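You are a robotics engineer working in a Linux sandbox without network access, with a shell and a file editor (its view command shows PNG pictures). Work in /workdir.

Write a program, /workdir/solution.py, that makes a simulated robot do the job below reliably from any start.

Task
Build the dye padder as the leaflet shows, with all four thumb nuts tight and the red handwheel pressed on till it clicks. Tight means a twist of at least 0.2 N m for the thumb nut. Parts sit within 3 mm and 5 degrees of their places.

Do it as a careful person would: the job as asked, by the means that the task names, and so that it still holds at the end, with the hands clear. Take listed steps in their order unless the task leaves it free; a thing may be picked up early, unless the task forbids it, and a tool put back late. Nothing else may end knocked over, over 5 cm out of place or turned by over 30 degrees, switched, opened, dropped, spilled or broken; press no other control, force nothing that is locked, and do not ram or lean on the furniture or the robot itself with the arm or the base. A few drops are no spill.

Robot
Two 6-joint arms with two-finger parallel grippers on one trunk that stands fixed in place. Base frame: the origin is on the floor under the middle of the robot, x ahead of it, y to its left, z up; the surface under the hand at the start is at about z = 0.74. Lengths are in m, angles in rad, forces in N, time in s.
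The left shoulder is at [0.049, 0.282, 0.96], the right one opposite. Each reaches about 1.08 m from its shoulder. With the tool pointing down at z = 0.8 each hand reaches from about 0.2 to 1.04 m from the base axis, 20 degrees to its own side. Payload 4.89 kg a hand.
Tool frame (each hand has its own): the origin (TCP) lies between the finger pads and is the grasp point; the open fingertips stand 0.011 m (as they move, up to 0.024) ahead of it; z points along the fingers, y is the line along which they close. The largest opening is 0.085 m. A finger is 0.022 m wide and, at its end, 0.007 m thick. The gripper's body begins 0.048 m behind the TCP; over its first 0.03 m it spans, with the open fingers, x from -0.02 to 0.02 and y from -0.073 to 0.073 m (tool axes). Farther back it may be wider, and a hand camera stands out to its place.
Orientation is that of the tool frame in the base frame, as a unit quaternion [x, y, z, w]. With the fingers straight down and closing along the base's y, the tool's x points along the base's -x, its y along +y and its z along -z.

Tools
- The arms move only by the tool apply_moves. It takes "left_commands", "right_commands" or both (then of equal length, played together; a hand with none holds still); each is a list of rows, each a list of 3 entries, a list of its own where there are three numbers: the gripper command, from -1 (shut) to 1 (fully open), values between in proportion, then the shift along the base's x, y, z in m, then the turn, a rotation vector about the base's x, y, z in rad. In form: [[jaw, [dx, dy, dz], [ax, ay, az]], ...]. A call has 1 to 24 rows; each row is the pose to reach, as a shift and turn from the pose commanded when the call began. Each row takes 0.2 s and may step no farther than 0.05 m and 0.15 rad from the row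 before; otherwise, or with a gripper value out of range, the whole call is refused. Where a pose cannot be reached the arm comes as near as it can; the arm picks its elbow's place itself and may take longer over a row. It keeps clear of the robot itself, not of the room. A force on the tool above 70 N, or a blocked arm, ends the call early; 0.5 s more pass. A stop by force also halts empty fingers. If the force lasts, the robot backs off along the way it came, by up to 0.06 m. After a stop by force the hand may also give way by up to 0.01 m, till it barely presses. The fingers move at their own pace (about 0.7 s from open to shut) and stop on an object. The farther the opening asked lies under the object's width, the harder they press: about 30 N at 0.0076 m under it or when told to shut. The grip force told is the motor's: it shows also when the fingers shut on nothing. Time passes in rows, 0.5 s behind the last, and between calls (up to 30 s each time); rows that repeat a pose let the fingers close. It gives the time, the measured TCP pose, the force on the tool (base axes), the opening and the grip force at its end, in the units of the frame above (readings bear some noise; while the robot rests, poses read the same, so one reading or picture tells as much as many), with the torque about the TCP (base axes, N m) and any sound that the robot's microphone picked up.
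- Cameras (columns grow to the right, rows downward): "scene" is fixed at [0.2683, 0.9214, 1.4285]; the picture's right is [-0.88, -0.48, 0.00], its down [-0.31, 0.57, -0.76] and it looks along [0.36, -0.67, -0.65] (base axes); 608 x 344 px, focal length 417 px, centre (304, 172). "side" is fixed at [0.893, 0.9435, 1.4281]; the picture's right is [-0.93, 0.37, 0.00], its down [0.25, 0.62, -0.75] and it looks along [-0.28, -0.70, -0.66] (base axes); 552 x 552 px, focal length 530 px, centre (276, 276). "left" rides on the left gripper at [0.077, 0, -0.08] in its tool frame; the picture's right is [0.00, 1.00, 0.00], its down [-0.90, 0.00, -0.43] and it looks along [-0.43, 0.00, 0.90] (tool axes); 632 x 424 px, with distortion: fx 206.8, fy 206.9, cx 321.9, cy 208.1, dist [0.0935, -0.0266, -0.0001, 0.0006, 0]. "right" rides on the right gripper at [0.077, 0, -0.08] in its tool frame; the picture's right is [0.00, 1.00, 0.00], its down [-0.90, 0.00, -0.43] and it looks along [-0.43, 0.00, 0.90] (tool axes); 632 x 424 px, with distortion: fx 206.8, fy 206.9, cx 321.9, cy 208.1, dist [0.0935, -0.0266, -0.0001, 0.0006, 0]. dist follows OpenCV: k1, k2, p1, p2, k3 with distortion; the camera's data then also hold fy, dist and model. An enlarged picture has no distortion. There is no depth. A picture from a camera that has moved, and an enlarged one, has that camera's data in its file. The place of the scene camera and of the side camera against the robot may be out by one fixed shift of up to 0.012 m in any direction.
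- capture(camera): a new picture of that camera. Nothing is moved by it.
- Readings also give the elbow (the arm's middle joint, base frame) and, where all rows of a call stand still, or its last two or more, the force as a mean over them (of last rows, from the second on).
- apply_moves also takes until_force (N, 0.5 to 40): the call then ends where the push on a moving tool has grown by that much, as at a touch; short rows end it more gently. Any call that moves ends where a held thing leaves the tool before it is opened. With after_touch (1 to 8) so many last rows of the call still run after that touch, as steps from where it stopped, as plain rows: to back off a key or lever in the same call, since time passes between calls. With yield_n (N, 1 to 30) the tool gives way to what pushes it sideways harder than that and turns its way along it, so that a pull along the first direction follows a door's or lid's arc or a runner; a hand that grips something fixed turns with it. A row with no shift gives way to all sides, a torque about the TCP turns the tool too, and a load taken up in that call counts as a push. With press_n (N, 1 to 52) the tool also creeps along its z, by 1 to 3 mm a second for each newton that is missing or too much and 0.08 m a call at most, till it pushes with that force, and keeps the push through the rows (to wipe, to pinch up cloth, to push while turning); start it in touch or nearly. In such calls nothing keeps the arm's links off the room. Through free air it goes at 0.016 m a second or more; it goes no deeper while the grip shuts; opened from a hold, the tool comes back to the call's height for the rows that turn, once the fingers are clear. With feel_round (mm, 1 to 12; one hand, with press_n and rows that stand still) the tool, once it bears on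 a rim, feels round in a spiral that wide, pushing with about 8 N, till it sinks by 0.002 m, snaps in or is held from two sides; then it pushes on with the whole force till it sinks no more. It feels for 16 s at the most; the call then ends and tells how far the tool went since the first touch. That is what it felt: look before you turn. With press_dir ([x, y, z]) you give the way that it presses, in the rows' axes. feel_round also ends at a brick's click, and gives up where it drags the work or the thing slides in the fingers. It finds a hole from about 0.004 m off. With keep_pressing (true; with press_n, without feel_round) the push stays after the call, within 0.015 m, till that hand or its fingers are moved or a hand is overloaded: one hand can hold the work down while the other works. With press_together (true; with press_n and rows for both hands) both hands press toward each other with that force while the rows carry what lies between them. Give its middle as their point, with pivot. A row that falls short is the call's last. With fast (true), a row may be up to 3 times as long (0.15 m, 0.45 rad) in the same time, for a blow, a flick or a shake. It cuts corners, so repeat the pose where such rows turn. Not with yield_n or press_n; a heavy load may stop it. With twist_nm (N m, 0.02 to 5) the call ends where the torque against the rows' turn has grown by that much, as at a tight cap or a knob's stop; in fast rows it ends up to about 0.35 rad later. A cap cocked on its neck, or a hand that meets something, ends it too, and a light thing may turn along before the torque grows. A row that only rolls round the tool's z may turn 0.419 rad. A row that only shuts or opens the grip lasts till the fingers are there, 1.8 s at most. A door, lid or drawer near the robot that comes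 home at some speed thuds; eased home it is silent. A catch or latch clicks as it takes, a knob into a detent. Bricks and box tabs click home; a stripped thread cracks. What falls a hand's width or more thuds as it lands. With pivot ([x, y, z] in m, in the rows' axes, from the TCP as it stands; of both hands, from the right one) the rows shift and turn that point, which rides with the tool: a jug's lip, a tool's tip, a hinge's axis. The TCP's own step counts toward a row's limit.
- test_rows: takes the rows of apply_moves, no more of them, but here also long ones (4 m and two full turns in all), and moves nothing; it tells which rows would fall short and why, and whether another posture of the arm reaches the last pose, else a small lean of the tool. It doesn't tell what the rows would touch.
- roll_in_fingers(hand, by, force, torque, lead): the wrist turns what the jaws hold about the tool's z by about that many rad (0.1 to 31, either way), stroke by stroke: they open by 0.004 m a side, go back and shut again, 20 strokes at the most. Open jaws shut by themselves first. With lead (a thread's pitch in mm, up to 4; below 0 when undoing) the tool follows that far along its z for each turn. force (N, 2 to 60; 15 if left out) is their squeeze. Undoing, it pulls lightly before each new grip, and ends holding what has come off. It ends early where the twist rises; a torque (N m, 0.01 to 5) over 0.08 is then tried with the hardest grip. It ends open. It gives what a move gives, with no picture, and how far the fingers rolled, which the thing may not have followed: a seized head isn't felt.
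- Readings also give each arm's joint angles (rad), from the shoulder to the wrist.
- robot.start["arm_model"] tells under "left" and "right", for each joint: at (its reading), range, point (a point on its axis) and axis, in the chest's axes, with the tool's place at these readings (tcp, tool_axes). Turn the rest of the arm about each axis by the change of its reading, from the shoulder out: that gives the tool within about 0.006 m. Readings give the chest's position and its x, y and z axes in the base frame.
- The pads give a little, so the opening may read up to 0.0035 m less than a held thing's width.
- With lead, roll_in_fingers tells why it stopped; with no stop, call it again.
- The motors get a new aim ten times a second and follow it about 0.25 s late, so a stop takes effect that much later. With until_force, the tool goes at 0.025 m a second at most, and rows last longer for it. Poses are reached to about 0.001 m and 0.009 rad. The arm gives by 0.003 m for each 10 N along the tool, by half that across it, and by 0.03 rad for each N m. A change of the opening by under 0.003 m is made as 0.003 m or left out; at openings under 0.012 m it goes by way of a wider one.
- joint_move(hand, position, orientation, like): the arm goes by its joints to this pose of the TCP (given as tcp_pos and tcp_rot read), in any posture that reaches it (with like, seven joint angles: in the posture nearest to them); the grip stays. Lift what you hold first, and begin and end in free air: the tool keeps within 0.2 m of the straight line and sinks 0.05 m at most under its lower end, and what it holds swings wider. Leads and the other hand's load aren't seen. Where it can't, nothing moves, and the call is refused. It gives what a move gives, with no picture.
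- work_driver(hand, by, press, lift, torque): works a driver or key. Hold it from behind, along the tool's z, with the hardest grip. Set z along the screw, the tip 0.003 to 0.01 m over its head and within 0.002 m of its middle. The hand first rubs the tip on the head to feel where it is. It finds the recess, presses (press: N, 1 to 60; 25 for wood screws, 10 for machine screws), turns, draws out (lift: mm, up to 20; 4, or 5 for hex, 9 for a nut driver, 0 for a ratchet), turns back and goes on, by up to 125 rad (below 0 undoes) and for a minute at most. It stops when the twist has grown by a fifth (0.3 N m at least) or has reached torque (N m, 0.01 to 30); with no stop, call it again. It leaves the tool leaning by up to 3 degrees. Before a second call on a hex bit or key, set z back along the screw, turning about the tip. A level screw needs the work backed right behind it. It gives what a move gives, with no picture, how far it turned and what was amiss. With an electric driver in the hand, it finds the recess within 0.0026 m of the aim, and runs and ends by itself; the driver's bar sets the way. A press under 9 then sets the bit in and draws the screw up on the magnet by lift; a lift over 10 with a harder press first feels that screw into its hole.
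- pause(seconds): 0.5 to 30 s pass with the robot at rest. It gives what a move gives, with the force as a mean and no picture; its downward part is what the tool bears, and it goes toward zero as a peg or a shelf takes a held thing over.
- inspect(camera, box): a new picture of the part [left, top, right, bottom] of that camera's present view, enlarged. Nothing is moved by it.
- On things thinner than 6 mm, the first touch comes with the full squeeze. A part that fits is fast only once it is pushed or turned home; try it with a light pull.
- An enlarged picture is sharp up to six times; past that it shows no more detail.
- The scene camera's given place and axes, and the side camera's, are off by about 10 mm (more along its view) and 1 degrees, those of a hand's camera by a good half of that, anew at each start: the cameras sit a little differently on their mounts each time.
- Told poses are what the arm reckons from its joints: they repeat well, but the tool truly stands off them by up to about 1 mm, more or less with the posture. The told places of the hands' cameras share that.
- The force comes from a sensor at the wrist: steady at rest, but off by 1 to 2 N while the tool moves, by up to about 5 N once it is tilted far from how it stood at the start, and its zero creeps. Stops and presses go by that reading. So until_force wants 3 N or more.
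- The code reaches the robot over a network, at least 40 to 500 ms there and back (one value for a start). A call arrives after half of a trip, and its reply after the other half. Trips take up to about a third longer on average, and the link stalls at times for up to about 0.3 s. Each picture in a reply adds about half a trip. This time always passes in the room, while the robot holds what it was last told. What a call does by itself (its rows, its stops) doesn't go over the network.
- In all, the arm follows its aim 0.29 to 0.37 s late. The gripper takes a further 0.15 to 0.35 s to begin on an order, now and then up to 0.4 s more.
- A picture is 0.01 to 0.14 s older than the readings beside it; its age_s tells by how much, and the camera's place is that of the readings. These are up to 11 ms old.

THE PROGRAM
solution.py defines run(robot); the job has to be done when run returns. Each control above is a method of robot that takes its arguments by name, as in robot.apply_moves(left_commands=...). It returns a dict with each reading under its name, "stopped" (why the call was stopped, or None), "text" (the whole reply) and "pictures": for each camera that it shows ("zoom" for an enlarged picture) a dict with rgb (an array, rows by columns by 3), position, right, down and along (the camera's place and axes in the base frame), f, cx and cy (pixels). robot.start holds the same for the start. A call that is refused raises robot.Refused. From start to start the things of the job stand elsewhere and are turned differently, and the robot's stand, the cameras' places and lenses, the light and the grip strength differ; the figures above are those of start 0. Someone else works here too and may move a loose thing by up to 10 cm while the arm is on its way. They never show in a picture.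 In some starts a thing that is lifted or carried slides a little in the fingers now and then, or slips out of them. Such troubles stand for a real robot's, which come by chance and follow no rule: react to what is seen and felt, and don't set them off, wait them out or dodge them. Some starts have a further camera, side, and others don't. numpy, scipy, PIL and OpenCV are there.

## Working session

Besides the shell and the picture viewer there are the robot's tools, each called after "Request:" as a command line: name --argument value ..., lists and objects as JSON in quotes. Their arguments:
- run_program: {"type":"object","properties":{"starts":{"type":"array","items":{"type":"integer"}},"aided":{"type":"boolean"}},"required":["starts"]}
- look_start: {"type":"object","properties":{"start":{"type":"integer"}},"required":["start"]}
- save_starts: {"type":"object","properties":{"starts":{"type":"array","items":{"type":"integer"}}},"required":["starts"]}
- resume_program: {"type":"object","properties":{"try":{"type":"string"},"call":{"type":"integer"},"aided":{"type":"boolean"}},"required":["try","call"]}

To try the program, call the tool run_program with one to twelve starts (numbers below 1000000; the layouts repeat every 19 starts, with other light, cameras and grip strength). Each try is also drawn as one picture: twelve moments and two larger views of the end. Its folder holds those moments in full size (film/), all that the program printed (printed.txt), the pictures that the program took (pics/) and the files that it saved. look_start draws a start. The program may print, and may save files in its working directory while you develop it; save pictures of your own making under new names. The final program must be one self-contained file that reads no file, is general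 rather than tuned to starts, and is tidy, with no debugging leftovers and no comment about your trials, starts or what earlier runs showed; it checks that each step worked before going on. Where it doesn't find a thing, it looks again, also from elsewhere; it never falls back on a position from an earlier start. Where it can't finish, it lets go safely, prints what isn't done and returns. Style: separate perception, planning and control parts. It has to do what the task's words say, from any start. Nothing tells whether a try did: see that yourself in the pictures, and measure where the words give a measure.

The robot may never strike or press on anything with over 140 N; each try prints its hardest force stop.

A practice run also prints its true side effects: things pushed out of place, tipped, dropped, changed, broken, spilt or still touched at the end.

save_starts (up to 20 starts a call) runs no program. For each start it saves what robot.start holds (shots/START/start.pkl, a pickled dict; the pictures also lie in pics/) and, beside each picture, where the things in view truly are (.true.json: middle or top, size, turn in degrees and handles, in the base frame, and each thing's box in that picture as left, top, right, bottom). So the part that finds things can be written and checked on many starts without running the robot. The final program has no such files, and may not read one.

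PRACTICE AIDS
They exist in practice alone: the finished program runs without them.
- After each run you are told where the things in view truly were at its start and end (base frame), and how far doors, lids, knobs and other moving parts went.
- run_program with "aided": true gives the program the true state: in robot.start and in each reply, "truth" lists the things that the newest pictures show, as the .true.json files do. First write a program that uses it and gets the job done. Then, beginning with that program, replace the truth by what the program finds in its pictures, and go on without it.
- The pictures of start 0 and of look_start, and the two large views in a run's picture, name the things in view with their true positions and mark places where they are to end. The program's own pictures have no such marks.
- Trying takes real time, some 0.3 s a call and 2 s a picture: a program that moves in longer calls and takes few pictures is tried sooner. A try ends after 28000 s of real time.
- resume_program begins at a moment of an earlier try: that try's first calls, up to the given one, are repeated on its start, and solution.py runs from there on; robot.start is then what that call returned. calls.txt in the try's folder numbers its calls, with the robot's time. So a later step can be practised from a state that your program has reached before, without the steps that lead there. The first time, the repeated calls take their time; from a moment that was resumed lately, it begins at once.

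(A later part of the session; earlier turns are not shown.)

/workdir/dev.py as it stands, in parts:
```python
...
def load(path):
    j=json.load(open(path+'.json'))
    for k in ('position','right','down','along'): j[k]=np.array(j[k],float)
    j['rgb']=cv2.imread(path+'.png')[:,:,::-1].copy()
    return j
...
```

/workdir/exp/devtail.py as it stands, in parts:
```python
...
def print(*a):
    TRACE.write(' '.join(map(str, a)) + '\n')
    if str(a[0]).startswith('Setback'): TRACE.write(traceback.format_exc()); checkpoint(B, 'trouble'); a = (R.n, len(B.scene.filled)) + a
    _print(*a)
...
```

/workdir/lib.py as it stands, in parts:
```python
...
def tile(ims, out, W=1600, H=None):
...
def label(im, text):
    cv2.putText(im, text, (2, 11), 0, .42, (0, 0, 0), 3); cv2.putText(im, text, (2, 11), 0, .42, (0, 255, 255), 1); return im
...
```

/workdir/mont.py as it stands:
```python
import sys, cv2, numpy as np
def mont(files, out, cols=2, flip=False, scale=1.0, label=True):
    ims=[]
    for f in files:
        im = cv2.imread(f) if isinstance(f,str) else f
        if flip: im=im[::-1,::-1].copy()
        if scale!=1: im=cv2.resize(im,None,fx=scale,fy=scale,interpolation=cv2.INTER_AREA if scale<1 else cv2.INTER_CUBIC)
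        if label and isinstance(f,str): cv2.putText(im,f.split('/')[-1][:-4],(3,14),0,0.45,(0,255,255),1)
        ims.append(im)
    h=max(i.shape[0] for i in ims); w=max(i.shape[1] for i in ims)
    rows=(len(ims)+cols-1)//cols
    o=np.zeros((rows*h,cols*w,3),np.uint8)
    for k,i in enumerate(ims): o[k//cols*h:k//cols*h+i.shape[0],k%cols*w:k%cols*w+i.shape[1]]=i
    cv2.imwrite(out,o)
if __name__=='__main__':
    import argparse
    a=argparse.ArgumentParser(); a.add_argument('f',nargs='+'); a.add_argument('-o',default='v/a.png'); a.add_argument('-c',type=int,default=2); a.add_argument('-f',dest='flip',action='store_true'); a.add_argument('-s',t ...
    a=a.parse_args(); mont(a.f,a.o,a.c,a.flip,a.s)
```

Request:
run_program --starts '[479,480,482,483,487,490,493,489,485,476,491,478]'

```text
start 479: the program ran to its end; ended at 2562 s after 896 calls; force stops 0; side effects: none; picture: runs/029_start479/film.png
truly, at the start (base frame, m): padder base middle [0.812, 0.305, 0.81], turned -98.0 degrees; dye trough middle [0.899, 0.677, 0.76], turned -58.0 degrees; dip bar middle [0.846, 0.503, 0.754], turned 96.0 degrees; bottom bearing block middle [0.884, 0.129, 0.766], turned 21.0 degrees; bottom bearing block middle [0.876, 0.065, 0.766], turned -89.0 degrees; double bearing block middle [0.877, 0.015, 0.768], turned -89.0 degrees; double bearing block middle [0.878, -0.035, 0.768], turned -89.0 degrees; cap bearing block middle [0.88, -0.085, 0.757], turned -89.0 degrees; cap bearing block middle [0.881, -0.135, 0.757], turned -89.0 degrees; black roller middle [0.732, 0.571, 0.77], turned -174.0 degrees; orange roller middle [0.664, 0.575, 0.77], turned -174.0 degrees; spring buffer middle [0.752, 0.034, 0.758], turned -149.0 degrees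; spring buffer middle [0.642, 0.125, 0.75], turned 171.0 degrees; spring buffer middle [0.667, 0.001, 0.758], turned 94.0 degrees; spring buffer middle [0.828, 0.099, 0.758], turned -149.0 degrees; thumb nut middle [0.804, 0.019, 0.755], turned -71.0 degrees
truly, at the end (base frame, m): padder base middle [0.52, 0.085, 0.81], turned -102.0 degrees; dye trough middle [0.514, 0.087, 0.764], turned -102.0 degrees; dip bar middle [0.485, 0.091, 0.768], turned -12.0 degrees; bottom bearing block middle [0.554, 0.164, 0.77], turned 78.0 degrees; bottom bearing block middle [0.518, -0.001, 0.77], turned -102.0 degrees; double bearing block middle [0.518, -0.002, 0.808], turned 78.0 degrees; double bearing block middle [0.555, 0.164, 0.808], turned -102.0 degrees; cap bearing block middle [0.519, -0.001, 0.837], turned -103.0 degrees; cap bearing block middle [0.555, 0.164, 0.837], turned -102.0 degrees; black roller middle [0.535, 0.072, 0.788], turned 168.0 degrees; orange roller middle [0.536, 0.081, 0.828], turned -12.0 degrees; spring buffer middle [0.491, 0.005, 0.856], turned -160.0 degrees; spring buffer middle [0.546, -0.008, 0.856], turned 125.0 degrees; spring buffer middle [0.527, 0.171, 0.856], turned 110.0 degrees; spring buffer middle [0.582, 0.159, 0.856], turned -172.0 degrees; thumb nut middle [0.491, 0.004, 0.873], turned -83.0 degrees
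The padder is built.

start 480: the program ran to its end; ended at 1516 s after 928 calls; force stops 0; side effects: none; picture: runs/029_start480/film.png
truly, at the start (base frame, m): padder base middle [0.721, 0.337, 0.81], turned -174.0 degrees; dye trough middle [0.783, 0.626, 0.76], turned -89.0 degrees; dip bar middle [0.738, 0.509, 0.754], turned 89.0 degrees; bottom bearing block middle [0.768, 0.105, 0.766], turned -90.0 degrees; bottom bearing block middle [0.768, 0.055, 0.766], turned -90.0 degrees; double bearing block middle [0.768, 0.005, 0.768], turned -90.0 degrees; double bearing block middle [0.794, -0.096, 0.768], turned 164.0 degrees; cap bearing block middle [0.684, -0.095, 0.757], turned -96.0 degrees; cap bearing block middle [0.731, -0.172, 0.755], turned 17.0 degrees; black roller middle [0.633, 0.59, 0.77], turned 179.0 degrees; orange roller middle [0.566, 0.602, 0.77], turned 179.0 degrees; spring buffer middle [0.581, -0.047, 0.758], turned 166.0 degrees; spring buffer middle [0.602, 0.091, 0.758], turned -176.0 degrees; spring buffer middle [0.693, 0.142, 0.749], turned 1.0 degrees; spring buffer middle [0.531, -0.005, 0.749], turned 92.0 degrees; thumb nut middle [0.697, 0.064, 0.755], turned 42.0 degrees
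truly, at the end (base frame, m): padder base middle [0.428, 0.193, 0.81], turned -136.0 degrees; dye trough middle [0.423, 0.197, 0.764], turned -136.0 degrees; dip bar middle [0.403, 0.22, 0.768], turned 134.0 degrees; bottom bearing block middle [0.502, 0.239, 0.77], turned 44.0 degrees; bottom bearing block middle [0.441, 0.195, 0.784], turned -144.0 degrees; double bearing block middle [0.768, 0.005, 0.768], turned -90.0 degrees; double bearing block middle [0.794, -0.096, 0.768], turned 164.0 degrees; cap bearing block middle [0.684, -0.095, 0.757], turned -96.0 degrees; cap bearing block middle [0.731, -0.172, 0.755], turned 17.0 degrees; black roller middle [0.633, 0.59, 0.77], turned 179.0 degrees; orange roller middle [0.566, 0.602, 0.77], turned 179.0 degrees; spring buffer middle [0.581, -0.047, 0.758], turned 166.0 degrees; spring buffer middle [0.602, 0.091, 0.758], turned -176.0 degrees; spring buffer middle [0.693, 0.142, 0.749], turned 1.0 degrees; spring buffer middle [0.531, -0.005, 0.749], turned 92.0 degrees; thumb nut middle [0.697, 0.064, 0.755], turned 42.0 degrees
Setback: the trough slipped out of the fingers.
Setback: the bottom block slipped out of the fingers.
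Setback: no bottom block is to be had.
Setback: no bottom block is to be had.
Setback: no bottom block is to be had.
Setback: no bottom block is to be had.
Setback: no bottom block is to be had.
Setback: no bottom block is to be had.
Setback: no bottom block is to be had.
Not done: bottom block, black roller, double block, double block, orange roller, cap block, cap block, spring buffer, spring buffer, spring buffer, spring buffer, thumb nut, thumb nut, thumb nut, thumb nut, handwheel

start 482: the program ran to its end; ended at 2057 s after 782 calls; force stops 0; side effects: none; picture: runs/029_start482/film.png
truly, at the start (base frame, m): padder base middle [0.595, 0.257, 0.81], turned -33.0 degrees; dye trough middle [0.77, 0.663, 0.76], turned -165.0 degrees; dip bar middle [0.696, 0.461, 0.754], turned 90.0 degrees; bottom bearing block middle [0.718, 0.055, 0.766], turned -90.0 degrees; bottom bearing block middle [0.718, 0.005, 0.766], turned -90.0 degrees; double bearing block middle [0.718, -0.045, 0.768], turned -90.0 degrees; double bearing block middle [0.63, -0.078, 0.768], turned -176.0 degrees; cap bearing block middle [0.718, -0.145, 0.757], turned -90.0 degrees; cap bearing block middle [0.718, -0.195, 0.757], turned -90.0 degrees; black roller middle [0.589, 0.539, 0.77], turned 180.0 degrees; orange roller middle [0.522, 0.55, 0.77], turned -180.0 degrees; spring buffer middle [0.528, 0.092, 0.749], turned 6.0 degrees; spring buffer middle [0.477, 0.01, 0.749], turned -85.0 degrees; spring buffer middle [0.523, -0.096, 0.758], turned 79.0 degrees; spring buffer middle [0.474, -0.112, 0.749], turned -84.0 degrees; thumb nut middle [0.598, 0.065, 0.755], turned 127.0 degrees
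truly, at the end (base frame, m): padder base middle [0.421, 0.185, 0.81], turned 53.0 degrees; dye trough middle [0.426, 0.182, 0.764], turned 53.0 degrees; dip bar middle [0.449, 0.163, 0.768], turned 144.0 degrees; bottom bearing block middle [0.457, 0.264, 0.77], turned -127.0 degrees; bottom bearing block middle [0.356, 0.127, 0.77], turned -127.0 degrees; double bearing block middle [0.356, 0.128, 0.808], turned -127.0 degrees; double bearing block middle [0.457, 0.264, 0.808], turned -126.0 degrees; cap bearing block middle [0.457, 0.264, 0.837], turned -128.0 degrees; cap bearing block middle [0.356, 0.127, 0.837], turned -127.0 degrees; black roller middle [0.412, 0.203, 0.788], turned -37.0 degrees; orange roller middle [0.407, 0.196, 0.828], turned 143.0 degrees; spring buffer middle [0.435, 0.28, 0.856], turned -78.0 degrees; spring buffer middle [0.479, 0.247, 0.856], turned -178.0 degrees; spring buffer middle [0.379, 0.111, 0.856], turned 92.0 degrees; spring buffer middle [0.334, 0.144, 0.856], turned -28.0 degrees; thumb nut middle [0.378, 0.111, 0.873], turned 109.0 degrees
The padder is built.

start 483: the program ran to its end; ended at 2142 s after 831 calls; force stops 0; side effects: none; picture: runs/029_start483/film.png
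truly, at the start (base frame, m): padder base middle [0.639, 0.256, 0.81], turned -148.0 degrees; dye trough middle [0.875, 0.589, 0.76], turned 141.0 degrees; dip bar middle [0.846, 0.461, 0.754], turned 90.0 degrees; bottom bearing block middle [0.832, 0.08, 0.765], turned 155.0 degrees; bottom bearing block middle [0.901, 0.001, 0.766], turned -84.0 degrees; double bearing block middle [0.818, -0.032, 0.768], turned -172.0 degrees; double bearing block middle [0.868, -0.095, 0.768], turned -90.0 degrees; cap bearing block middle [0.928, -0.134, 0.755], turned 100.0 degrees; cap bearing block middle [0.903, -0.219, 0.755], turned 60.0 degrees; black roller middle [0.738, 0.54, 0.77], turned -180.0 degrees; orange roller middle [0.671, 0.55, 0.77], turned -180.0 degrees; spring buffer middle [0.773, -0.085, 0.758], turned 111.0 degrees; spring buffer middle [0.661, -0.106, 0.758], turned 83.0 degrees; spring buffer middle [0.739, -0.008, 0.758], turned 17.0 degrees; spring buffer middle [0.756, -0.192, 0.758], turned -67.0 degrees; thumb nut middle [0.725, 0.046, 0.755], turned 147.0 degrees
truly, at the end (base frame, m): padder base middle [0.524, 0.101, 0.81], turned -112.0 degrees; dye trough middle [0.518, 0.103, 0.764], turned -112.0 degrees; dip bar middle [0.49, 0.114, 0.768], turned 158.0 degrees; bottom bearing block middle [0.572, 0.173, 0.77], turned 68.0 degrees; bottom bearing block middle [0.509, 0.015, 0.77], turned 68.0 degrees; double bearing block middle [0.572, 0.173, 0.808], turned 68.0 degrees; double bearing block middle [0.509, 0.015, 0.808], turned -112.0 degrees; cap bearing block middle [0.509, 0.015, 0.837], turned 68.0 degrees; cap bearing block middle [0.572, 0.174, 0.837], turned 68.0 degrees; black roller middle [0.537, 0.086, 0.788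], turned 158.0 degrees; orange roller middle [0.54, 0.093, 0.828], turned 158.0 degrees; spring buffer middle [0.483, 0.026, 0.856], turned 113.0 degrees; spring buffer middle [0.546, 0.184, 0.856], turned 102.0 degrees; spring buffer middle [0.598, 0.163, 0.856], turned 18.0 degrees; spring buffer middle [0.535, 0.005, 0.856], turned -77.0 degrees; thumb nut middle [0.483, 0.026, 0.873], turned 142.0 degrees
The padder is built.

start 487: the program ran to its end; ended at 2382 s after 952 calls; force stops 0; side effects: none; picture: runs/029_start487/film.png
truly, at the start (base frame, m): padder base middle [0.706, 0.291, 0.81], turned -95.0 degrees; dye trough middle [0.855, 0.639, 0.76], turned 58.0 degrees; dip bar middle [0.791, 0.506, 0.754], turned 90.0 degrees; bottom bearing block middle [0.565, 0.044, 0.75], turned -40.0 degrees; bottom bearing block middle [0.818, 0.055, 0.766], turned -90.0 degrees; double bearing block middle [0.818, 0.005, 0.768], turned -90.0 degrees; double bearing block middle [0.818, -0.045, 0.768], turned -90.0 degrees; cap bearing block middle [0.818, -0.095, 0.757], turned -90.0 degrees; cap bearing block middle [0.805, -0.158, 0.757], turned -78.0 degrees; black roller middle [0.683, 0.585, 0.77], turned -180.0 degrees; orange roller middle [0.616, 0.595, 0.77], turned -180.0 degrees; spring buffer middle [0.574, 0.127, 0.749], turned 78.0 degrees; spring buffer middle [0.801, 0.14, 0.749], turned -5.0 degrees; spring buffer middle [0.606, -0.057, 0.758], turned 75.0 degrees; spring buffer middle [0.732, -0.151, 0.758], turned 17.0 degrees; thumb nut middle [0.687, 0.085, 0.755], turned -165.0 degrees
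truly, at the end (base frame, m): padder base middle [0.465, 0.157, 0.81], turned -121.0 degrees; dye trough middle [0.459, 0.16, 0.764], turned -121.0 degrees; dip bar middle [0.433, 0.175, 0.768], turned 149.0 degrees; bottom bearing block middle [0.436, 0.075, 0.77], turned -121.0 degrees; bottom bearing block middle [0.523, 0.221, 0.77], turned -121.0 degrees; double bearing block middle [0.436, 0.075, 0.808], turned -121.0 degrees; double bearing block middle [0.524, 0.221, 0.808], turned -121.0 degrees; cap bearing block middle [0.437, 0.075, 0.837], turned -121.0 degrees; cap bearing block middle [0.523, 0.221, 0.837], turned 59.0 degrees; black roller middle [0.475, 0.14, 0.788], turned 149.0 degrees; orange roller middle [0.48, 0.149, 0.828], turned 149.0 degrees; spring buffer middle [0.46, 0.06, 0.856], turned 147.0 degrees; spring buffer middle [0.412, 0.089, 0.856], turned 135.0 degrees; spring buffer middle [0.499, 0.235, 0.856], turned 87.0 degrees; spring buffer middle [0.547, 0.206, 0.856], turned 36.0 degrees; thumb nut middle [0.499, 0.235, 0.873], turned -170.0 degrees
Setback: the fingers did not close on the spring buffer.
The padder is built.

start 490: the program ran to its end; ended at 2489 s after 983 calls; force stops 0; side effects: none; picture: runs/029_start490/film.png
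truly, at the start (base frame, m): padder base middle [0.516, 0.275, 0.81], turned 151.0 degrees; dye trough middle [0.764, 0.733, 0.758], turned 126.0 degrees; dip bar middle [0.708, 0.485, 0.754], turned 96.0 degrees; bottom bearing block middle [0.718, 0.09, 0.766], turned -93.0 degrees; bottom bearing block middle [0.716, 0.04, 0.766], turned -93.0 degrees; double bearing block middle [0.713, -0.01, 0.768], turned -93.0 degrees; double bearing block middle [0.711, -0.06, 0.768], turned -93.0 degrees; cap bearing block middle [0.708, -0.11, 0.757], turned -93.0 degrees; cap bearing block middle [0.749, -0.168, 0.757], turned -104.0 degrees; black roller middle [0.593, 0.551, 0.77], turned -174.0 degrees; orange roller middle [0.525, 0.554, 0.77], turned -174.0 degrees; spring buffer middle [0.643, 0.129, 0.749], turned 177.0 degrees; spring buffer middle [0.513, 0.078, 0.758], turned 142.0 degrees; spring buffer middle [0.48, 0.02, 0.749], turned 91.0 degrees; spring buffer middle [0.508, 0.002, 0.758], turned 49.0 degrees; thumb nut middle [0.575, 0.076, 0.755], turned -151.0 degrees
truly, at the end (base frame, m): padder base middle [0.429, 0.196, 0.81], turned -153.0 degrees; dye trough middle [0.427, 0.202, 0.764], turned -154.0 degrees; dip bar middle [0.413, 0.229, 0.768], turned 116.0 degrees; bottom bearing block middle [0.361, 0.143, 0.77], turned -153.0 degrees; bottom bearing block middle [0.513, 0.219, 0.77], turned 26.0 degrees; double bearing block middle [0.513, 0.219, 0.808], turned -153.0 degrees; double bearing block middle [0.361, 0.143, 0.808], turned -153.0 degrees; cap bearing block middle [0.361, 0.143, 0.837], turned 26.0 degrees; cap bearing block middle [0.513, 0.219, 0.837], turned -153.0 degrees; black roller middle [0.429, 0.177, 0.788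], turned 116.0 degrees; orange roller middle [0.436, 0.181, 0.828], turned 117.0 degrees; spring buffer middle [0.348, 0.167, 0.856], turned 32.0 degrees; spring buffer middle [0.501, 0.244, 0.856], turned 154.0 degrees; spring buffer middle [0.373, 0.118, 0.856], turned 110.0 degrees; spring buffer middle [0.526, 0.194, 0.856], turned 65.0 degrees; thumb nut middle [0.349, 0.168, 0.873], turned -155.0 degrees
Setback: the bottom block slipped out of the fingers.
Setback: the cap block slipped out of the fingers.
The padder is built.

start 493: the program ran to its end; ended at 2477 s after 904 calls; force stops 0; side effects: none; picture: runs/029_start493/film.png
truly, at the start (base frame, m): padder base middle [0.615, 0.187, 0.81], turned -147.0 degrees; dye trough middle [0.715, 0.515, 0.76], turned -167.0 degrees; dip bar middle [0.704, 0.388, 0.754], turned 92.0 degrees; bottom bearing block middle [0.743, 0.01, 0.766], turned -81.0 degrees; bottom bearing block middle [0.624, -0.247, 0.766], turned 154.0 degrees; double bearing block middle [0.736, -0.062, 0.768], turned -4.0 degrees; double bearing block middle [0.718, -0.145, 0.768], turned -90.0 degrees; cap bearing block middle [0.77, -0.195, 0.756], turned 89.0 degrees; cap bearing block middle [0.718, -0.245, 0.757], turned -90.0 degrees; black roller middle [0.593, 0.463, 0.77], turned -178.0 degrees; orange roller middle [0.526, 0.47, 0.77], turned -178.0 degrees; spring buffer middle [0.488, -0.213, 0.75], turned 68.0 degrees; spring buffer middle [0.488, -0.037, 0.75], turned 11.0 degrees; spring buffer middle [0.632, -0.051, 0.758], turned 41.0 degrees; spring buffer middle [0.645, 0.044, 0.749], turned 5.0 degrees; thumb nut middle [0.584, -0.027, 0.755], turned 35.0 degrees
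truly, at the end (base frame, m): padder base middle [0.488, 0.166, 0.81], turned -162.0 degrees; dye trough middle [0.486, 0.172, 0.764], turned -162.0 degrees; dip bar middle [0.477, 0.201, 0.768], turned 108.0 degrees; bottom bearing block middle [0.412, 0.124, 0.77], turned 17.0 degrees; bottom bearing block middle [0.574, 0.175, 0.77], turned -163.0 degrees; double bearing block middle [0.412, 0.124, 0.808], turned 17.0 degrees; double bearing block middle [0.574, 0.175, 0.808], turned 18.0 degrees; cap bearing block middle [0.412, 0.124, 0.837], turned 17.0 degrees; cap bearing block middle [0.574, 0.175, 0.837], turned -163.0 degrees; black roller middle [0.484, 0.147, 0.788], turned 108.0 degrees; orange roller middle [0.493, 0.15, 0.828], turned 108.0 degrees; spring buffer middle [0.566, 0.201, 0.856], turned 119.0 degrees; spring buffer middle [0.42, 0.097, 0.856], turned 59.0 degrees; spring buffer middle [0.582, 0.148, 0.856], turned 62.0 degrees; spring buffer middle [0.404, 0.15, 0.856], turned -121.0 degrees; thumb nut middle [0.42, 0.097, 0.873], turned 83.0 degrees
Setback: the thumb nut is no longer where it was seen.
The padder is built.

start 489: the program ran to its end; ended at 2256 s after 930 calls; force stops 0; side effects: none; picture: runs/029_start489/film.png
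truly, at the start (base frame, m): padder base middle [0.615, 0.289, 0.81], turned 64.0 degrees; dye trough middle [0.733, 0.733, 0.759], turned 105.0 degrees; dip bar middle [0.692, 0.494, 0.754], turned 86.0 degrees; bottom bearing block middle [0.718, 0.105, 0.766], turned -90.0 degrees; bottom bearing block middle [0.718, 0.055, 0.766], turned -90.0 degrees; double bearing block middle [0.718, 0.005, 0.768], turned -90.0 degrees; double bearing block middle [0.718, -0.045, 0.768], turned -90.0 degrees; cap bearing block middle [0.49, 0.105, 0.756], turned 79.0 degrees; cap bearing block middle [0.72, -0.182, 0.75], turned -85.0 degrees; black roller middle [0.59, 0.581, 0.77], turned 176.0 degrees; orange roller middle [0.524, 0.596, 0.77], turned 176.0 degrees; spring buffer middle [0.579, 0.069, 0.758], turned -135.0 degrees; spring buffer middle [0.655, -0.181, 0.749], turned 4.0 degrees; spring buffer middle [0.758, -0.111, 0.758], turned 143.0 degrees; spring buffer middle [0.639, -0.043, 0.758], turned 177.0 degrees; thumb nut middle [0.598, -0.001, 0.755], turned -61.0 degrees
truly, at the end (base frame, m): padder base middle [0.457, 0.208, 0.81], turned 177.0 degrees; dye trough middle [0.458, 0.215, 0.764], turned 177.0 degrees; dip bar middle [0.46, 0.246, 0.768], turned 87.0 degrees; bottom bearing block middle [0.372, 0.195, 0.77], turned 177.0 degrees; bottom bearing block middle [0.541, 0.187, 0.77], turned 177.0 degrees; double bearing block middle [0.371, 0.195, 0.808], turned 177.0 degrees; double bearing block middle [0.542, 0.187, 0.808], turned 177.0 degrees; cap bearing block middle [0.371, 0.195, 0.837], turned -3.0 degrees; cap bearing block middle [0.541, 0.186, 0.837], turned 177.0 degrees; black roller middle [0.447, 0.191, 0.788], turned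 87.0 degrees; orange roller middle [0.457, 0.191, 0.828], turned 87.0 degrees; spring buffer middle [0.37, 0.167, 0.856], turned -114.0 degrees; spring buffer middle [0.373, 0.223, 0.856], turned 150.0 degrees; spring buffer middle [0.542, 0.214, 0.856], turned 177.0 degrees; spring buffer middle [0.54, 0.159, 0.856], turned -160.0 degrees; thumb nut middle [0.37, 0.167, 0.873], turned -66.0 degrees
Setback: the fingers did not close on the trough.
The padder is built.

start 485: the program ran to its end; ended at 2265 s after 986 calls; force stops 0; side effects: none; picture: runs/029_start485/film.png
truly, at the start (base frame, m): padder base middle [0.628, 0.253, 0.81], turned 85.0 degrees; dye trough middle [0.872, 0.663, 0.76], turned 126.0 degrees; dip bar middle [0.8, 0.459, 0.754], turned 88.0 degrees; bottom bearing block middle [0.819, 0.099, 0.75], turned -127.0 degrees; bottom bearing block middle [0.801, -0.017, 0.766], turned 125.0 degrees; double bearing block middle [0.775, -0.221, 0.767], turned 21.0 degrees; double bearing block middle [0.818, -0.095, 0.768], turned -90.0 degrees; cap bearing block middle [0.868, -0.154, 0.756], turned -93.0 degrees; cap bearing block middle [0.855, -0.219, 0.755], turned 133.0 degrees; black roller middle [0.696, 0.542, 0.77], turned 178.0 degrees; orange roller middle [0.629, 0.555, 0.77], turned 178.0 degrees; spring buffer middle [0.675, -0.006, 0.758], turned -92.0 degrees; spring buffer middle [0.584, 0.089, 0.749], turned 36.0 degrees; spring buffer middle [0.709, 0.005, 0.758], turned 8.0 degrees; spring buffer middle [0.867, -0.01, 0.758], turned 65.0 degrees; thumb nut middle [0.589, 0.013, 0.748], turned -14.0 degrees
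truly, at the end (base frame, m): padder base middle [0.491, 0.221, 0.81], turned 151.0 degrees; dye trough middle [0.494, 0.227, 0.764], turned 151.0 degrees; dip bar middle [0.509, 0.252, 0.768], turned 61.0 degrees; bottom bearing block middle [0.408, 0.247, 0.77], turned -29.0 degrees; bottom bearing block middle [0.557, 0.164, 0.77], turned 151.0 degrees; double bearing block middle [0.557, 0.164, 0.808], turned 151.0 degrees; double bearing block middle [0.408, 0.247, 0.808], turned -29.0 degrees; cap bearing block middle [0.408, 0.247, 0.837], turned 151.0 degrees; cap bearing block middle [0.557, 0.165, 0.837], turned 151.0 degrees; black roller middle [0.475, 0.21, 0.788], turned 61.0 degrees; orange roller middle [0.483, 0.206, 0.828], turned 61.0 degrees; spring buffer middle [0.543, 0.14, 0.856], turned -83.0 degrees; spring buffer middle [0.394, 0.222, 0.856], turned 117.0 degrees; spring buffer middle [0.422, 0.271, 0.856], turned 25.0 degrees; spring buffer middle [0.57, 0.189, 0.856], turned 83.0 degrees; thumb nut middle [0.422, 0.271, 0.873], turned 51.0 degrees
Setback: the double block slipped out of the fingers.
Setback: the thumb nut slipped out of the fingers.
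The padder is built.

start 476: the program ran to its end; ended at 2537 s after 1121 calls; force stops 0; side effects: none; picture: runs/029_start476/film.png
truly, at the start (base frame, m): padder base middle [0.626, 0.237, 0.81], turned -91.0 degrees; dye trough middle [0.76, 0.655, 0.759], turned -135.0 degrees; dip bar middle [0.703, 0.441, 0.754], turned 96.0 degrees; bottom bearing block middle [0.496, 0.065, 0.758], turned 125.0 degrees; bottom bearing block middle [0.721, -0.005, 0.766], turned -87.0 degrees; double bearing block middle [0.724, -0.055, 0.768], turned -87.0 degrees; double bearing block middle [0.726, -0.105, 0.768], turned -87.0 degrees; cap bearing block middle [0.621, -0.188, 0.758], turned -11.0 degrees; cap bearing block middle [0.731, -0.204, 0.757], turned -87.0 degrees; black roller middle [0.588, 0.508, 0.77], turned -174.0 degrees; orange roller middle [0.52, 0.512, 0.77], turned -174.0 degrees; spring buffer middle [0.485, -0.136, 0.749], turned -88.0 degrees; spring buffer middle [0.575, -0.105, 0.758], turned 42.0 degrees; spring buffer middle [0.631, 0.046, 0.758], turned -39.0 degrees; spring buffer middle [0.529, -0.067, 0.758], turned -105.0 degrees; thumb nut middle [0.633, -0.004, 0.755], turned 117.0 degrees
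truly, at the end (base frame, m): padder base middle [0.444, 0.224, 0.81], turned -165.0 degrees; dye trough middle [0.441, 0.23, 0.764], turned -165.0 degrees; dip bar middle [0.434, 0.26, 0.768], turned 105.0 degrees; bottom bearing block middle [0.53, 0.229, 0.77], turned 16.0 degrees; bottom bearing block middle [0.366, 0.185, 0.77], turned -165.0 degrees; double bearing block middle [0.53, 0.229, 0.808], turned -165.0 degrees; double bearing block middle [0.366, 0.185, 0.808], turned 15.0 degrees; cap bearing block middle [0.366, 0.185, 0.837], turned 16.0 degrees; cap bearing block middle [0.53, 0.23, 0.837], turned -165.0 degrees; black roller middle [0.439, 0.205, 0.788], turned 105.0 degrees; orange roller middle [0.448, 0.207, 0.828], turned 105.0 degrees; spring buffer middle [0.538, 0.202, 0.856], turned 77.0 degrees; spring buffer middle [0.374, 0.158, 0.856], turned 91.0 degrees; spring buffer middle [0.523, 0.257, 0.856], turned -12.0 degrees; spring buffer middle [0.359, 0.212, 0.856], turned -85.0 degrees; thumb nut middle [0.359, 0.212, 0.873], turned 157.0 degrees
Setback: the spring buffer is no longer where it was seen.
Setback: the right arm fell short.
Setback: the handwheel slipped out of the fingers.
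The padder is built.

start 491: the program ran to its end; ended at 2804 s after 1228 calls; force stops 0; side effects: none; picture: runs/029_start491/film.png
truly, at the start (base frame, m): padder base middle [0.532, 0.145, 0.81], turned 132.0 degrees; dye trough middle [0.746, 0.561, 0.76], turned 87.0 degrees; dip bar middle [0.7, 0.343, 0.754], turned 90.0 degrees; bottom bearing block middle [0.607, -0.16, 0.766], turned -84.0 degrees; bottom bearing block middle [0.726, -0.094, 0.766], turned -95.0 degrees; double bearing block middle [0.722, -0.144, 0.768], turned -95.0 degrees; double bearing block middle [0.717, -0.194, 0.768], turned -95.0 degrees; cap bearing block middle [0.713, -0.244, 0.757], turned -95.0 degrees; cap bearing block middle [0.725, -0.314, 0.756], turned 46.0 degrees; black roller middle [0.593, 0.423, 0.77], turned 180.0 degrees; orange roller middle [0.526, 0.433, 0.77], turned 180.0 degrees; spring buffer middle [0.572, -0.266, 0.758], turned 125.0 degrees; spring buffer middle [0.502, -0.189, 0.758], turned 143.0 degrees; spring buffer middle [0.578, -0.075, 0.758], turned -118.0 degrees; spring buffer middle [0.77, -0.046, 0.758], turned 171.0 degrees; thumb nut middle [0.647, -0.054, 0.755], turned 103.0 degrees
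truly, at the end (base frame, m): padder base middle [0.532, 0.145, 0.81], turned 132.0 degrees; dye trough middle [0.537, 0.149, 0.764], turned 133.0 degrees; dip bar middle [0.56, 0.168, 0.768], turned 43.0 degrees; bottom bearing block middle [0.576, 0.07, 0.77], turned -48.0 degrees; bottom bearing block middle [0.462, 0.196, 0.77], turned -48.0 degrees; double bearing block middle [0.576, 0.07, 0.808], turned -48.0 degrees; double bearing block middle [0.462, 0.196, 0.808], turned -48.0 degrees; cap bearing block middle [0.463, 0.196, 0.837], turned -49.0 degrees; cap bearing block middle [0.576, 0.07, 0.837], turned -47.0 degrees; black roller middle [0.513, 0.14, 0.788], turned 42.0 degrees; orange roller middle [0.52, 0.133, 0.828], turned 42.0 degrees; spring buffer middle [0.556, 0.051, 0.856], turned 154.0 degrees; spring buffer middle [0.442, 0.177, 0.856], turned 178.0 degrees; spring buffer middle [0.598, 0.089, 0.856], turned -101.0 degrees; spring buffer middle [0.483, 0.215, 0.856], turned -154.0 degrees; thumb nut middle [0.441, 0.177, 0.873], turned -180.0 degrees
Setback: the dip bar is no longer where it was seen.
Setback: the thumb nut slipped out of the fingers.
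Setback: the handwheel slipped out of the fingers.
Setback: the handwheel slipped out of the fingers.
The padder is built.

start 478: the program ran to its end; ended at 2584 s after 1201 calls; force stops 0; side effects: none; picture: runs/029_start478/film.png
truly, at the start (base frame, m): padder base middle [0.607, 0.27, 0.81], turned -21.0 degrees; dye trough middle [0.789, 0.646, 0.76], turned 87.0 degrees; dip bar middle [0.761, 0.458, 0.754], turned 89.0 degrees; bottom bearing block middle [0.757, 0.068, 0.766], turned -86.0 degrees; bottom bearing block middle [0.791, 0.0, 0.766], turned -18.0 degrees; double bearing block middle [0.621, -0.132, 0.768], turned -11.0 degrees; double bearing block middle [0.556, -0.075, 0.768], turned -168.0 degrees; cap bearing block middle [0.748, -0.104, 0.757], turned 164.0 degrees; cap bearing block middle [0.784, -0.224, 0.75], turned -88.0 degrees; black roller middle [0.654, 0.538, 0.77], turned 179.0 degrees; orange roller middle [0.587, 0.549, 0.77], turned 179.0 degrees; spring buffer middle [0.542, 0.055, 0.758], turned -176.0 degrees; spring buffer middle [0.679, 0.07, 0.758], turned 39.0 degrees; spring buffer middle [0.621, -0.058, 0.758], turned -41.0 degrees; spring buffer middle [0.804, -0.07, 0.758], turned -14.0 degrees; thumb nut middle [0.617, 0.082, 0.75], turned 172.0 degrees
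truly, at the end (base frame, m): padder base middle [0.456, 0.168, 0.81], turned 31.0 degrees; dye trough middle [0.459, 0.162, 0.764], turned 31.0 degrees; dip bar middle [0.475, 0.137, 0.768], turned 121.0 degrees; bottom bearing block middle [0.519, 0.227, 0.77], turned 31.0 degrees; bottom bearing block middle [0.374, 0.138, 0.77], turned 31.0 degrees; double bearing block middle [0.519, 0.227, 0.808], turned 31.0 degrees; double bearing block middle [0.374, 0.138, 0.808], turned -149.0 degrees; cap bearing block middle [0.374, 0.138, 0.837], turned -149.0 degrees; cap bearing block middle [0.519, 0.227, 0.837], turned -149.0 degrees; black roller middle [0.454, 0.187, 0.788], turned -59.0 degrees; orange roller middle [0.447, 0.184, 0.828], turned 122.0 degrees; spring buffer middle [0.504, 0.25, 0.856], turned -163.0 degrees; spring buffer middle [0.533, 0.203, 0.856], turned 65.0 degrees; spring buffer middle [0.359, 0.162, 0.856], turned -17.0 degrees; spring buffer middle [0.389, 0.114, 0.856], turned 39.0 degrees; thumb nut middle [0.504, 0.251, 0.873], turned -124.0 degrees
Setback: the trough slipped out of the fingers.
Setback: the bottom block slipped out of the fingers.
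Setback: the cap block slipped out of the fingers.
Setback: the thumb nut slipped out of the fingers.
The padder is built.
```

View /workdir/runs/029_start480/film.png

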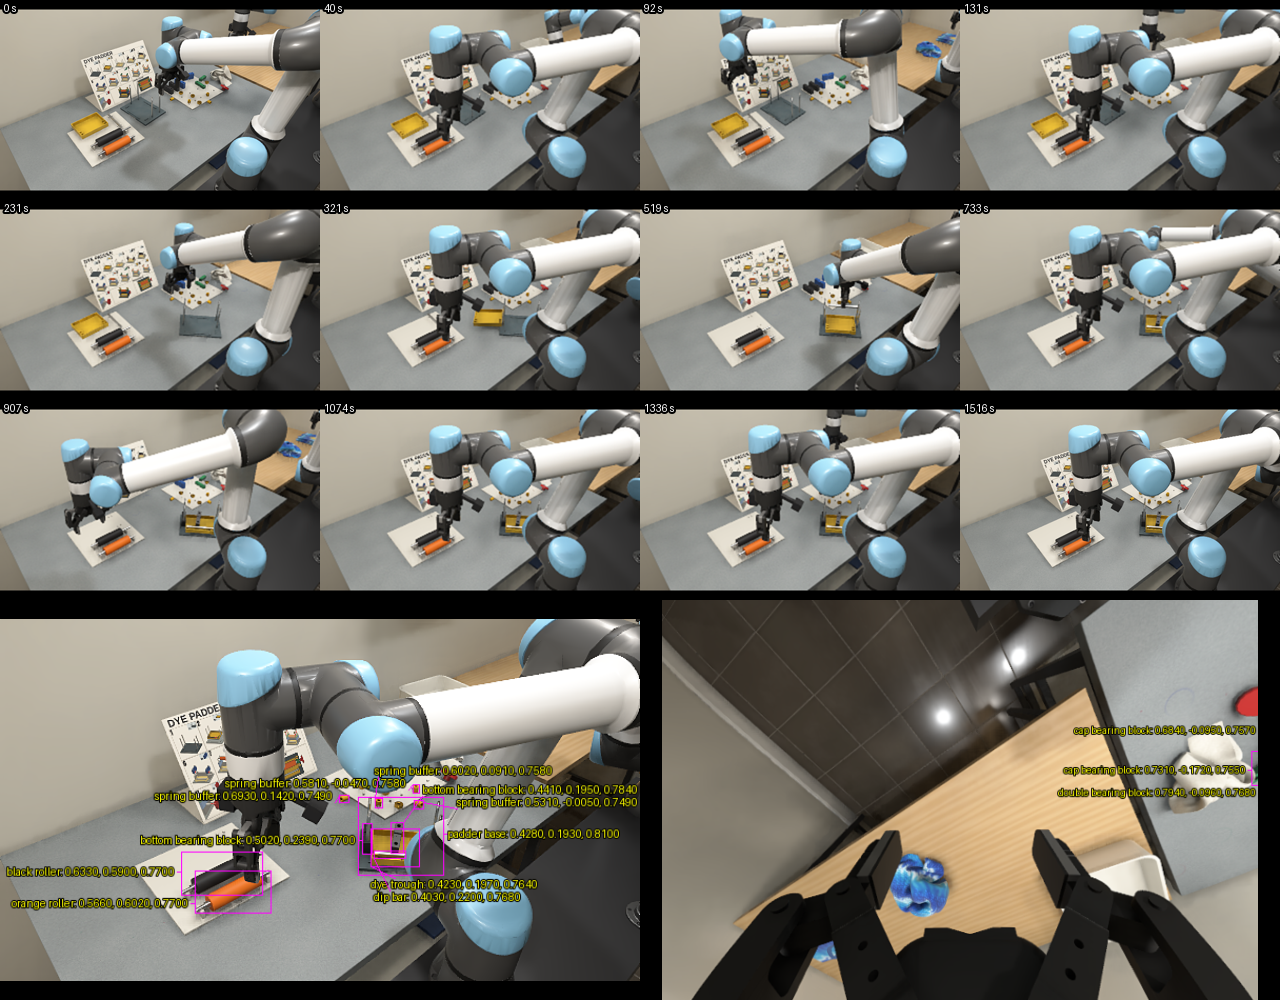

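```bash
cd /workdir; ls runs/029_start480 runs/029_start480/film; ls runs/029_start480/pics | wc -l; ls runs/029_start480/pics | tail -5; head -c 1500 runs/029_start480/calls.txt; tail -n 3 runs/029_start479/calls.txt | cut -c1-600
```

```text
runs/029_start480:
calls.txt
film
film.png
pics
printed.txt
solution.py

runs/029_start480/film:
00_0s.png
01_40s.png
02_92s.png
03_131s.png
04_231s.png
05_321s.png
06_519s.png
07_733s.png
08_907s.png
09_1074s.png
10_1336s.png
11_1516s.png
848
981_zoom.png
983_zoom.json
983_zoom.png
986_zoom.json
986_zoom.png
1 3.7 s apply_moves
2 5.6 s apply_moves
3 5.8 s inspect
4 7.7 s apply_moves
5 7.9 s inspect
6 10.0 s apply_moves
7 10.2 s inspect
8 13.2 s apply_moves
9 13.5 s inspect
10 16.4 s apply_moves
11 16.6 s inspect
12 21.6 s apply_moves
13 21.9 s inspect
14 26.7 s apply_moves
15 27.0 s inspect
16 29.0 s apply_moves
17 29.3 s inspect
18 34.5 s apply_moves
19 37.8 s apply_moves
20 38.1 s inspect
21 39.9 s apply_moves
22 40.2 s inspect
23 42.2 s apply_moves
24 42.5 s inspect
25 45.5 s apply_moves
26 45.8 s inspect
27 48.6 s apply_moves
28 48.9 s inspect
29 53.9 s apply_moves
30 54.1 s inspect
31 59.0 s apply_moves
32 59.2 s inspect
33 61.3 s apply_moves
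34 61.5 s inspect
35 66.6 s apply_moves
36 68.8 s apply_moves
37 69.0 s inspect
38 70.8 s apply_moves
39 71.1 s inspect
40 73.0 s apply_moves
41 73.2 s inspect
42 75.0 s apply_moves
43 75.3 s inspect
44 77.1 s apply_moves
45 77.4 s inspect
46 79.2 s apply_moves
47 79.5 s inspect
48 81.4 s apply_moves
49 81.6 s inspect
50 83.8 s apply_moves
51 84.1 s inspect
52 86.0 s apply_moves
53 86.2 s inspect
54 88.0 s apply_moves
55 88.3 s inspect
56 90.1 s apply_moves
57 90.4 s inspect
58 92.2 s apply_moves
59 92.5 s inspect
60 94.3 s apply_moves
61 94.5 s inspect
62 96.4 s apply_moves
63 96.7 s inspect
64 98.7 s apply_moves
65 99.0 s inspect
66 100.8 s apply_moves
67 101.1 s inspect
68 102.9 s apply_moves
69 103.2 s inspect
70 105.0 s apply_moves
71 105.3 s inspect
72 107.1 s apply_moves
73 107.4 s inspect
74 109.2 s apply_moves
75 109.5 s inspec894 2556.8 s apply_moves
895 2557.2 s inspect
896 2561.8 s apply_moves
```

```bash
cd /workdir && cat > t72.py <<'E'
import glob,cv2,json,re,numpy as np
from lib import tile,label
def zs(run): return sorted(glob.glob(f'runs/{run}/pics/*_zoom.png'),key=lambda f:int(re.findall(r'(\d+)_zoom',f)[0]))
ims=[]
for s in (479,482,483,487,490,493,489,485,476,491,478):
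    z=zs(f'029_start{s}')
    for f in z[-3:][1:2]+z[-1:]:
        ims.append(label(cv2.imread(f),f'{s} {f.split("/")[-1]}'))
tile(ims,'v/a.png',W=1950,H=260)
z=zs('029_start480'); print(len(z)); 
for f in z:
    n=int(re.findall(r'(\d+)_zoom',f)[0]); j=json.load(open(f[:-3]+'json'))
    if 230<n<480: print(n,np.round(j['position'],2).tolist(),round(j['f']),end='; ')
E
python t72.py; sed -n '250,345p' runs/029_start480/calls.txt | tr '\n' ';'
```

```text
420
231 [0.4, -0.16, 1.11] 394; 233 [0.4, -0.06, 1.11] 394; 235 [0.4, 0.04, 1.11] 394; 237 [0.4, 0.14, 1.11] 394; 239 [0.59, 0.14, 1.11] 394; 241 [0.59, 0.04, 1.11] 394; 244 [0.59, -0.06, 1.11] 394; 246 [0.59, -0.16, 1.11] 394; 248 [0.59, -0.26, 1.11] 394; 250 [0.59, -0.36, 1.11] 394; 252 [0.71, -0.36, 1.11] 394; 254 [0.71, -0.26, 1.11] 394; 256 [0.71, -0.16, 1.11] 394; 258 [0.71, -0.06, 1.11] 394; 260 [0.71, 0.04, 1.11] 394; 263 [0.71, 0.14, 1.11] 394; 266 [0.33, 0.25, 1.01] 478; 268 [0.35, 0.11, 1.0] 647; 270 [0.49, 0.11, 1.0] 490; 272 [0.33, 0.25, 1.01] 466; 274 [0.35, 0.11, 1.01] 625; 276 [0.49, 0.11, 1.01] 478; 278 [0.39, 0.28, 1.03] 639; 280 [0.41, 0.11, 0.98] 984; 282 [0.58, 0.09, 1.03] 661; 286 [0.51, 0.35, 0.96] 388; 288 [0.48, 0.23, 0.96] 503; 290 [0.6, 0.19, 0.96] 398; 299 [0.44, 0.29, 1.01] 330; 300 [0.44, 0.29, 1.01] 343; 307 [0.44, 0.29, 0.87] 336; 313 [0.33, 0.25, 1.0] 478; 315 [0.35, 0.11, 1.0] 647; 317 [0.49, 0.11, 1.0] 490; 322 [0.7, 0.58, 0.94] 428; 324 [0.65, 0.48, 0.94] 573; 326 [0.75, 0.42, 0.94] 430; 335 [0.35, 0.17, 1.0] 368; 336 [0.35, 0.17, 1.0] 327; 346 [0.36, 0.29, 0.95] 437; 348 [0.32, 0.19, 0.95] 592; 350 [0.41, 0.13, 0.95] 445; 353 [0.77, 0.13, 0.94] 518; 355 [0.69, 0.08, 0.93] 666; 357 [0.73, -0.01, 0.94] 530; 368 [0.38, 0.76, 1.15] 394; 370 [0.38, 0.66, 1.15] 394; 372 [0.38, 0.56, 1.15]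 394; 374 [0.38, 0.46, 1.15] 394; 376 [0.38, 0.36, 1.15] 394; 378 [0.38, 0.26, 1.15] 394; 380 [0.38, 0.16, 1.15] 394; 382 [0.57, 0.16, 1.15] 394; 384 [0.57, 0.26, 1.15] 394; 386 [0.57, 0.36, 1.15] 394; 388 [0.57, 0.46, 1.15] 394; 390 [0.57, 0.56, 1.15] 394; 392 [0.57, 0.66, 1.15] 394; 394 [0.57, 0.76, 1.15] 394; 396 [0.69, 0.76, 1.15] 394; 399 [0.69, 0.66, 1.15] 394; 401 [0.69, 0.56, 1.15] 394; 403 [0.69, 0.46, 1.15] 394; 405 [0.69, 0.36, 1.15] 394; 407 [0.69, 0.26, 1.15] 394; 409 [0.69, 0.16, 1.15] 394; 412 [0.38, -0.44, 1.15] 394; 414 [0.38, -0.34, 1.15] 394; 416 [0.38, -0.24, 1.15] 394; 418 [0.38, -0.14, 1.15] 394; 420 [0.38, -0.04, 1.15] 394; 422 [0.38, 0.06, 1.15] 394; 424 [0.57, 0.06, 1.15] 394; 427 [0.57, -0.04, 1.15] 394; 429 [0.57, -0.14, 1.15] 394; 431 [0.57, -0.24, 1.15] 394; 433 [0.57, -0.34, 1.15] 394; 435 [0.57, -0.44, 1.15] 394; 437 [0.69, -0.44, 1.15] 394; 439 [0.69, -0.34, 1.15] 394; 441 [0.69, -0.24, 1.15] 394; 443 [0.69, -0.14, 1.15] 394; 445 [0.69, -0.04, 1.15] 394; 447 [0.69, 0.06, 1.15] 394; 450 [0.39, 0.18, 0.96] 823; 452 [0.46, 0.08, 0.92] 1054; 454 [0.57, 0.13, 0.96] 861; 456 [0.42, 0.29, 1.04] 570; 458 [0.43, 0.17, 1.04] 722; 460 [0.55, 0.16, 1.04] 577; 462 [0.67, 0.14, 0.92] 580; 464 [0.65, 0.04, 0.89] 744; 466 [0.74, 0.0, 0.92] 583; 476 [0.56, 0.18, 1.03] 557; 477 [0.56, 0.18, 1.03] 486; 250 423.6 s inspect;251 425.5 s apply_moves;252 425.7 s inspect;253 427.6 s apply_moves;254 427.9 s inspect;255 431.4 s apply_moves;256 437.1 s apply_moves;257 440.9 s apply_moves;258 442.4 s apply_moves;259 443.7 s apply_moves;260 445.8 s apply_moves;261 448.9 s apply_moves;262 449.2 s inspect;263 449.6 s inspect;264 451.1 s apply_moves;265 452.4 s apply_moves;266 455.0 s apply_moves;267 460.7 s apply_moves;268 462.0 s apply_moves;269 464.1 s apply_moves;270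 464.4 s inspect;271 466.1 s apply_moves;272 468.7 s apply_moves;273 474.4 s apply_moves;274 480.2 s apply_moves;275 480.5 s inspect;276 482.5 s apply_moves;277 482.8 s inspect;278 484.8 s apply_moves;279 485.1 s inspect;280 490.6 s apply_moves;281 492.7 s apply_moves;282 496.3 s apply_moves;283 496.5 s inspect;284 498.4 s apply_moves;285 498.6 s inspect;286 500.5 s apply_moves;287 500.7 s inspect;288 503.8 s apply_moves;289 505.6 s apply_moves;290 509.4 s apply_moves;291 510.9 s apply_moves;292 512.2 s apply_moves;293 514.3 s apply_moves;294 518.7 s apply_moves;295 518.9 s inspect;296 519.4 s inspect;297 520.9 s apply_moves;298 522.2 s apply_moves;299 524.7 s apply_moves;300 530.4 s apply_moves;301 532.4 s apply_moves;302 533.9 s apply_moves;303 536.5 s apply_moves;304 538.6 s apply_moves;305 540.5 s apply_moves;306 540.8 s inspect;307 542.6 s apply_moves;308 542.8 s inspect;309 544.7 s apply_moves;310 544.9 s inspect;311 549.1 s apply_moves;312 549.4 s inspect;313 551.2 s apply_moves;314 551.5 s inspect;315 553.3 s apply_moves;316 553.6 s inspect;317 559.2 s apply_moves;318 561.0 s apply_moves;319 564.7 s apply_moves;320 566.2 s apply_moves;321 567.5 s apply_moves;322 569.6 s apply_moves;323 573.0 s apply_moves;324 575.0 s apply_moves;325 578.5 s apply_moves;326 578.7 s inspect;327 580.6 s apply_moves;328 580.8 s inspect;329 582.7 s apply_moves;330 582.9 s inspect;331 584.8 s apply_moves;332 585.0 s inspect;333 586.9 s apply_moves;334 587.1 s inspect;335 589.0 s apply_moves;336 589.2 s inspect;337 591.1 s apply_moves;338 591.3 s inspect;339 593.6 s apply_moves;340 593.9 s inspect;341 595.8 s apply_moves;342 596.0 s inspect;343 597.8 s apply_moves;344 598.1 s inspect;345 599.9 s apply_moves;
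```

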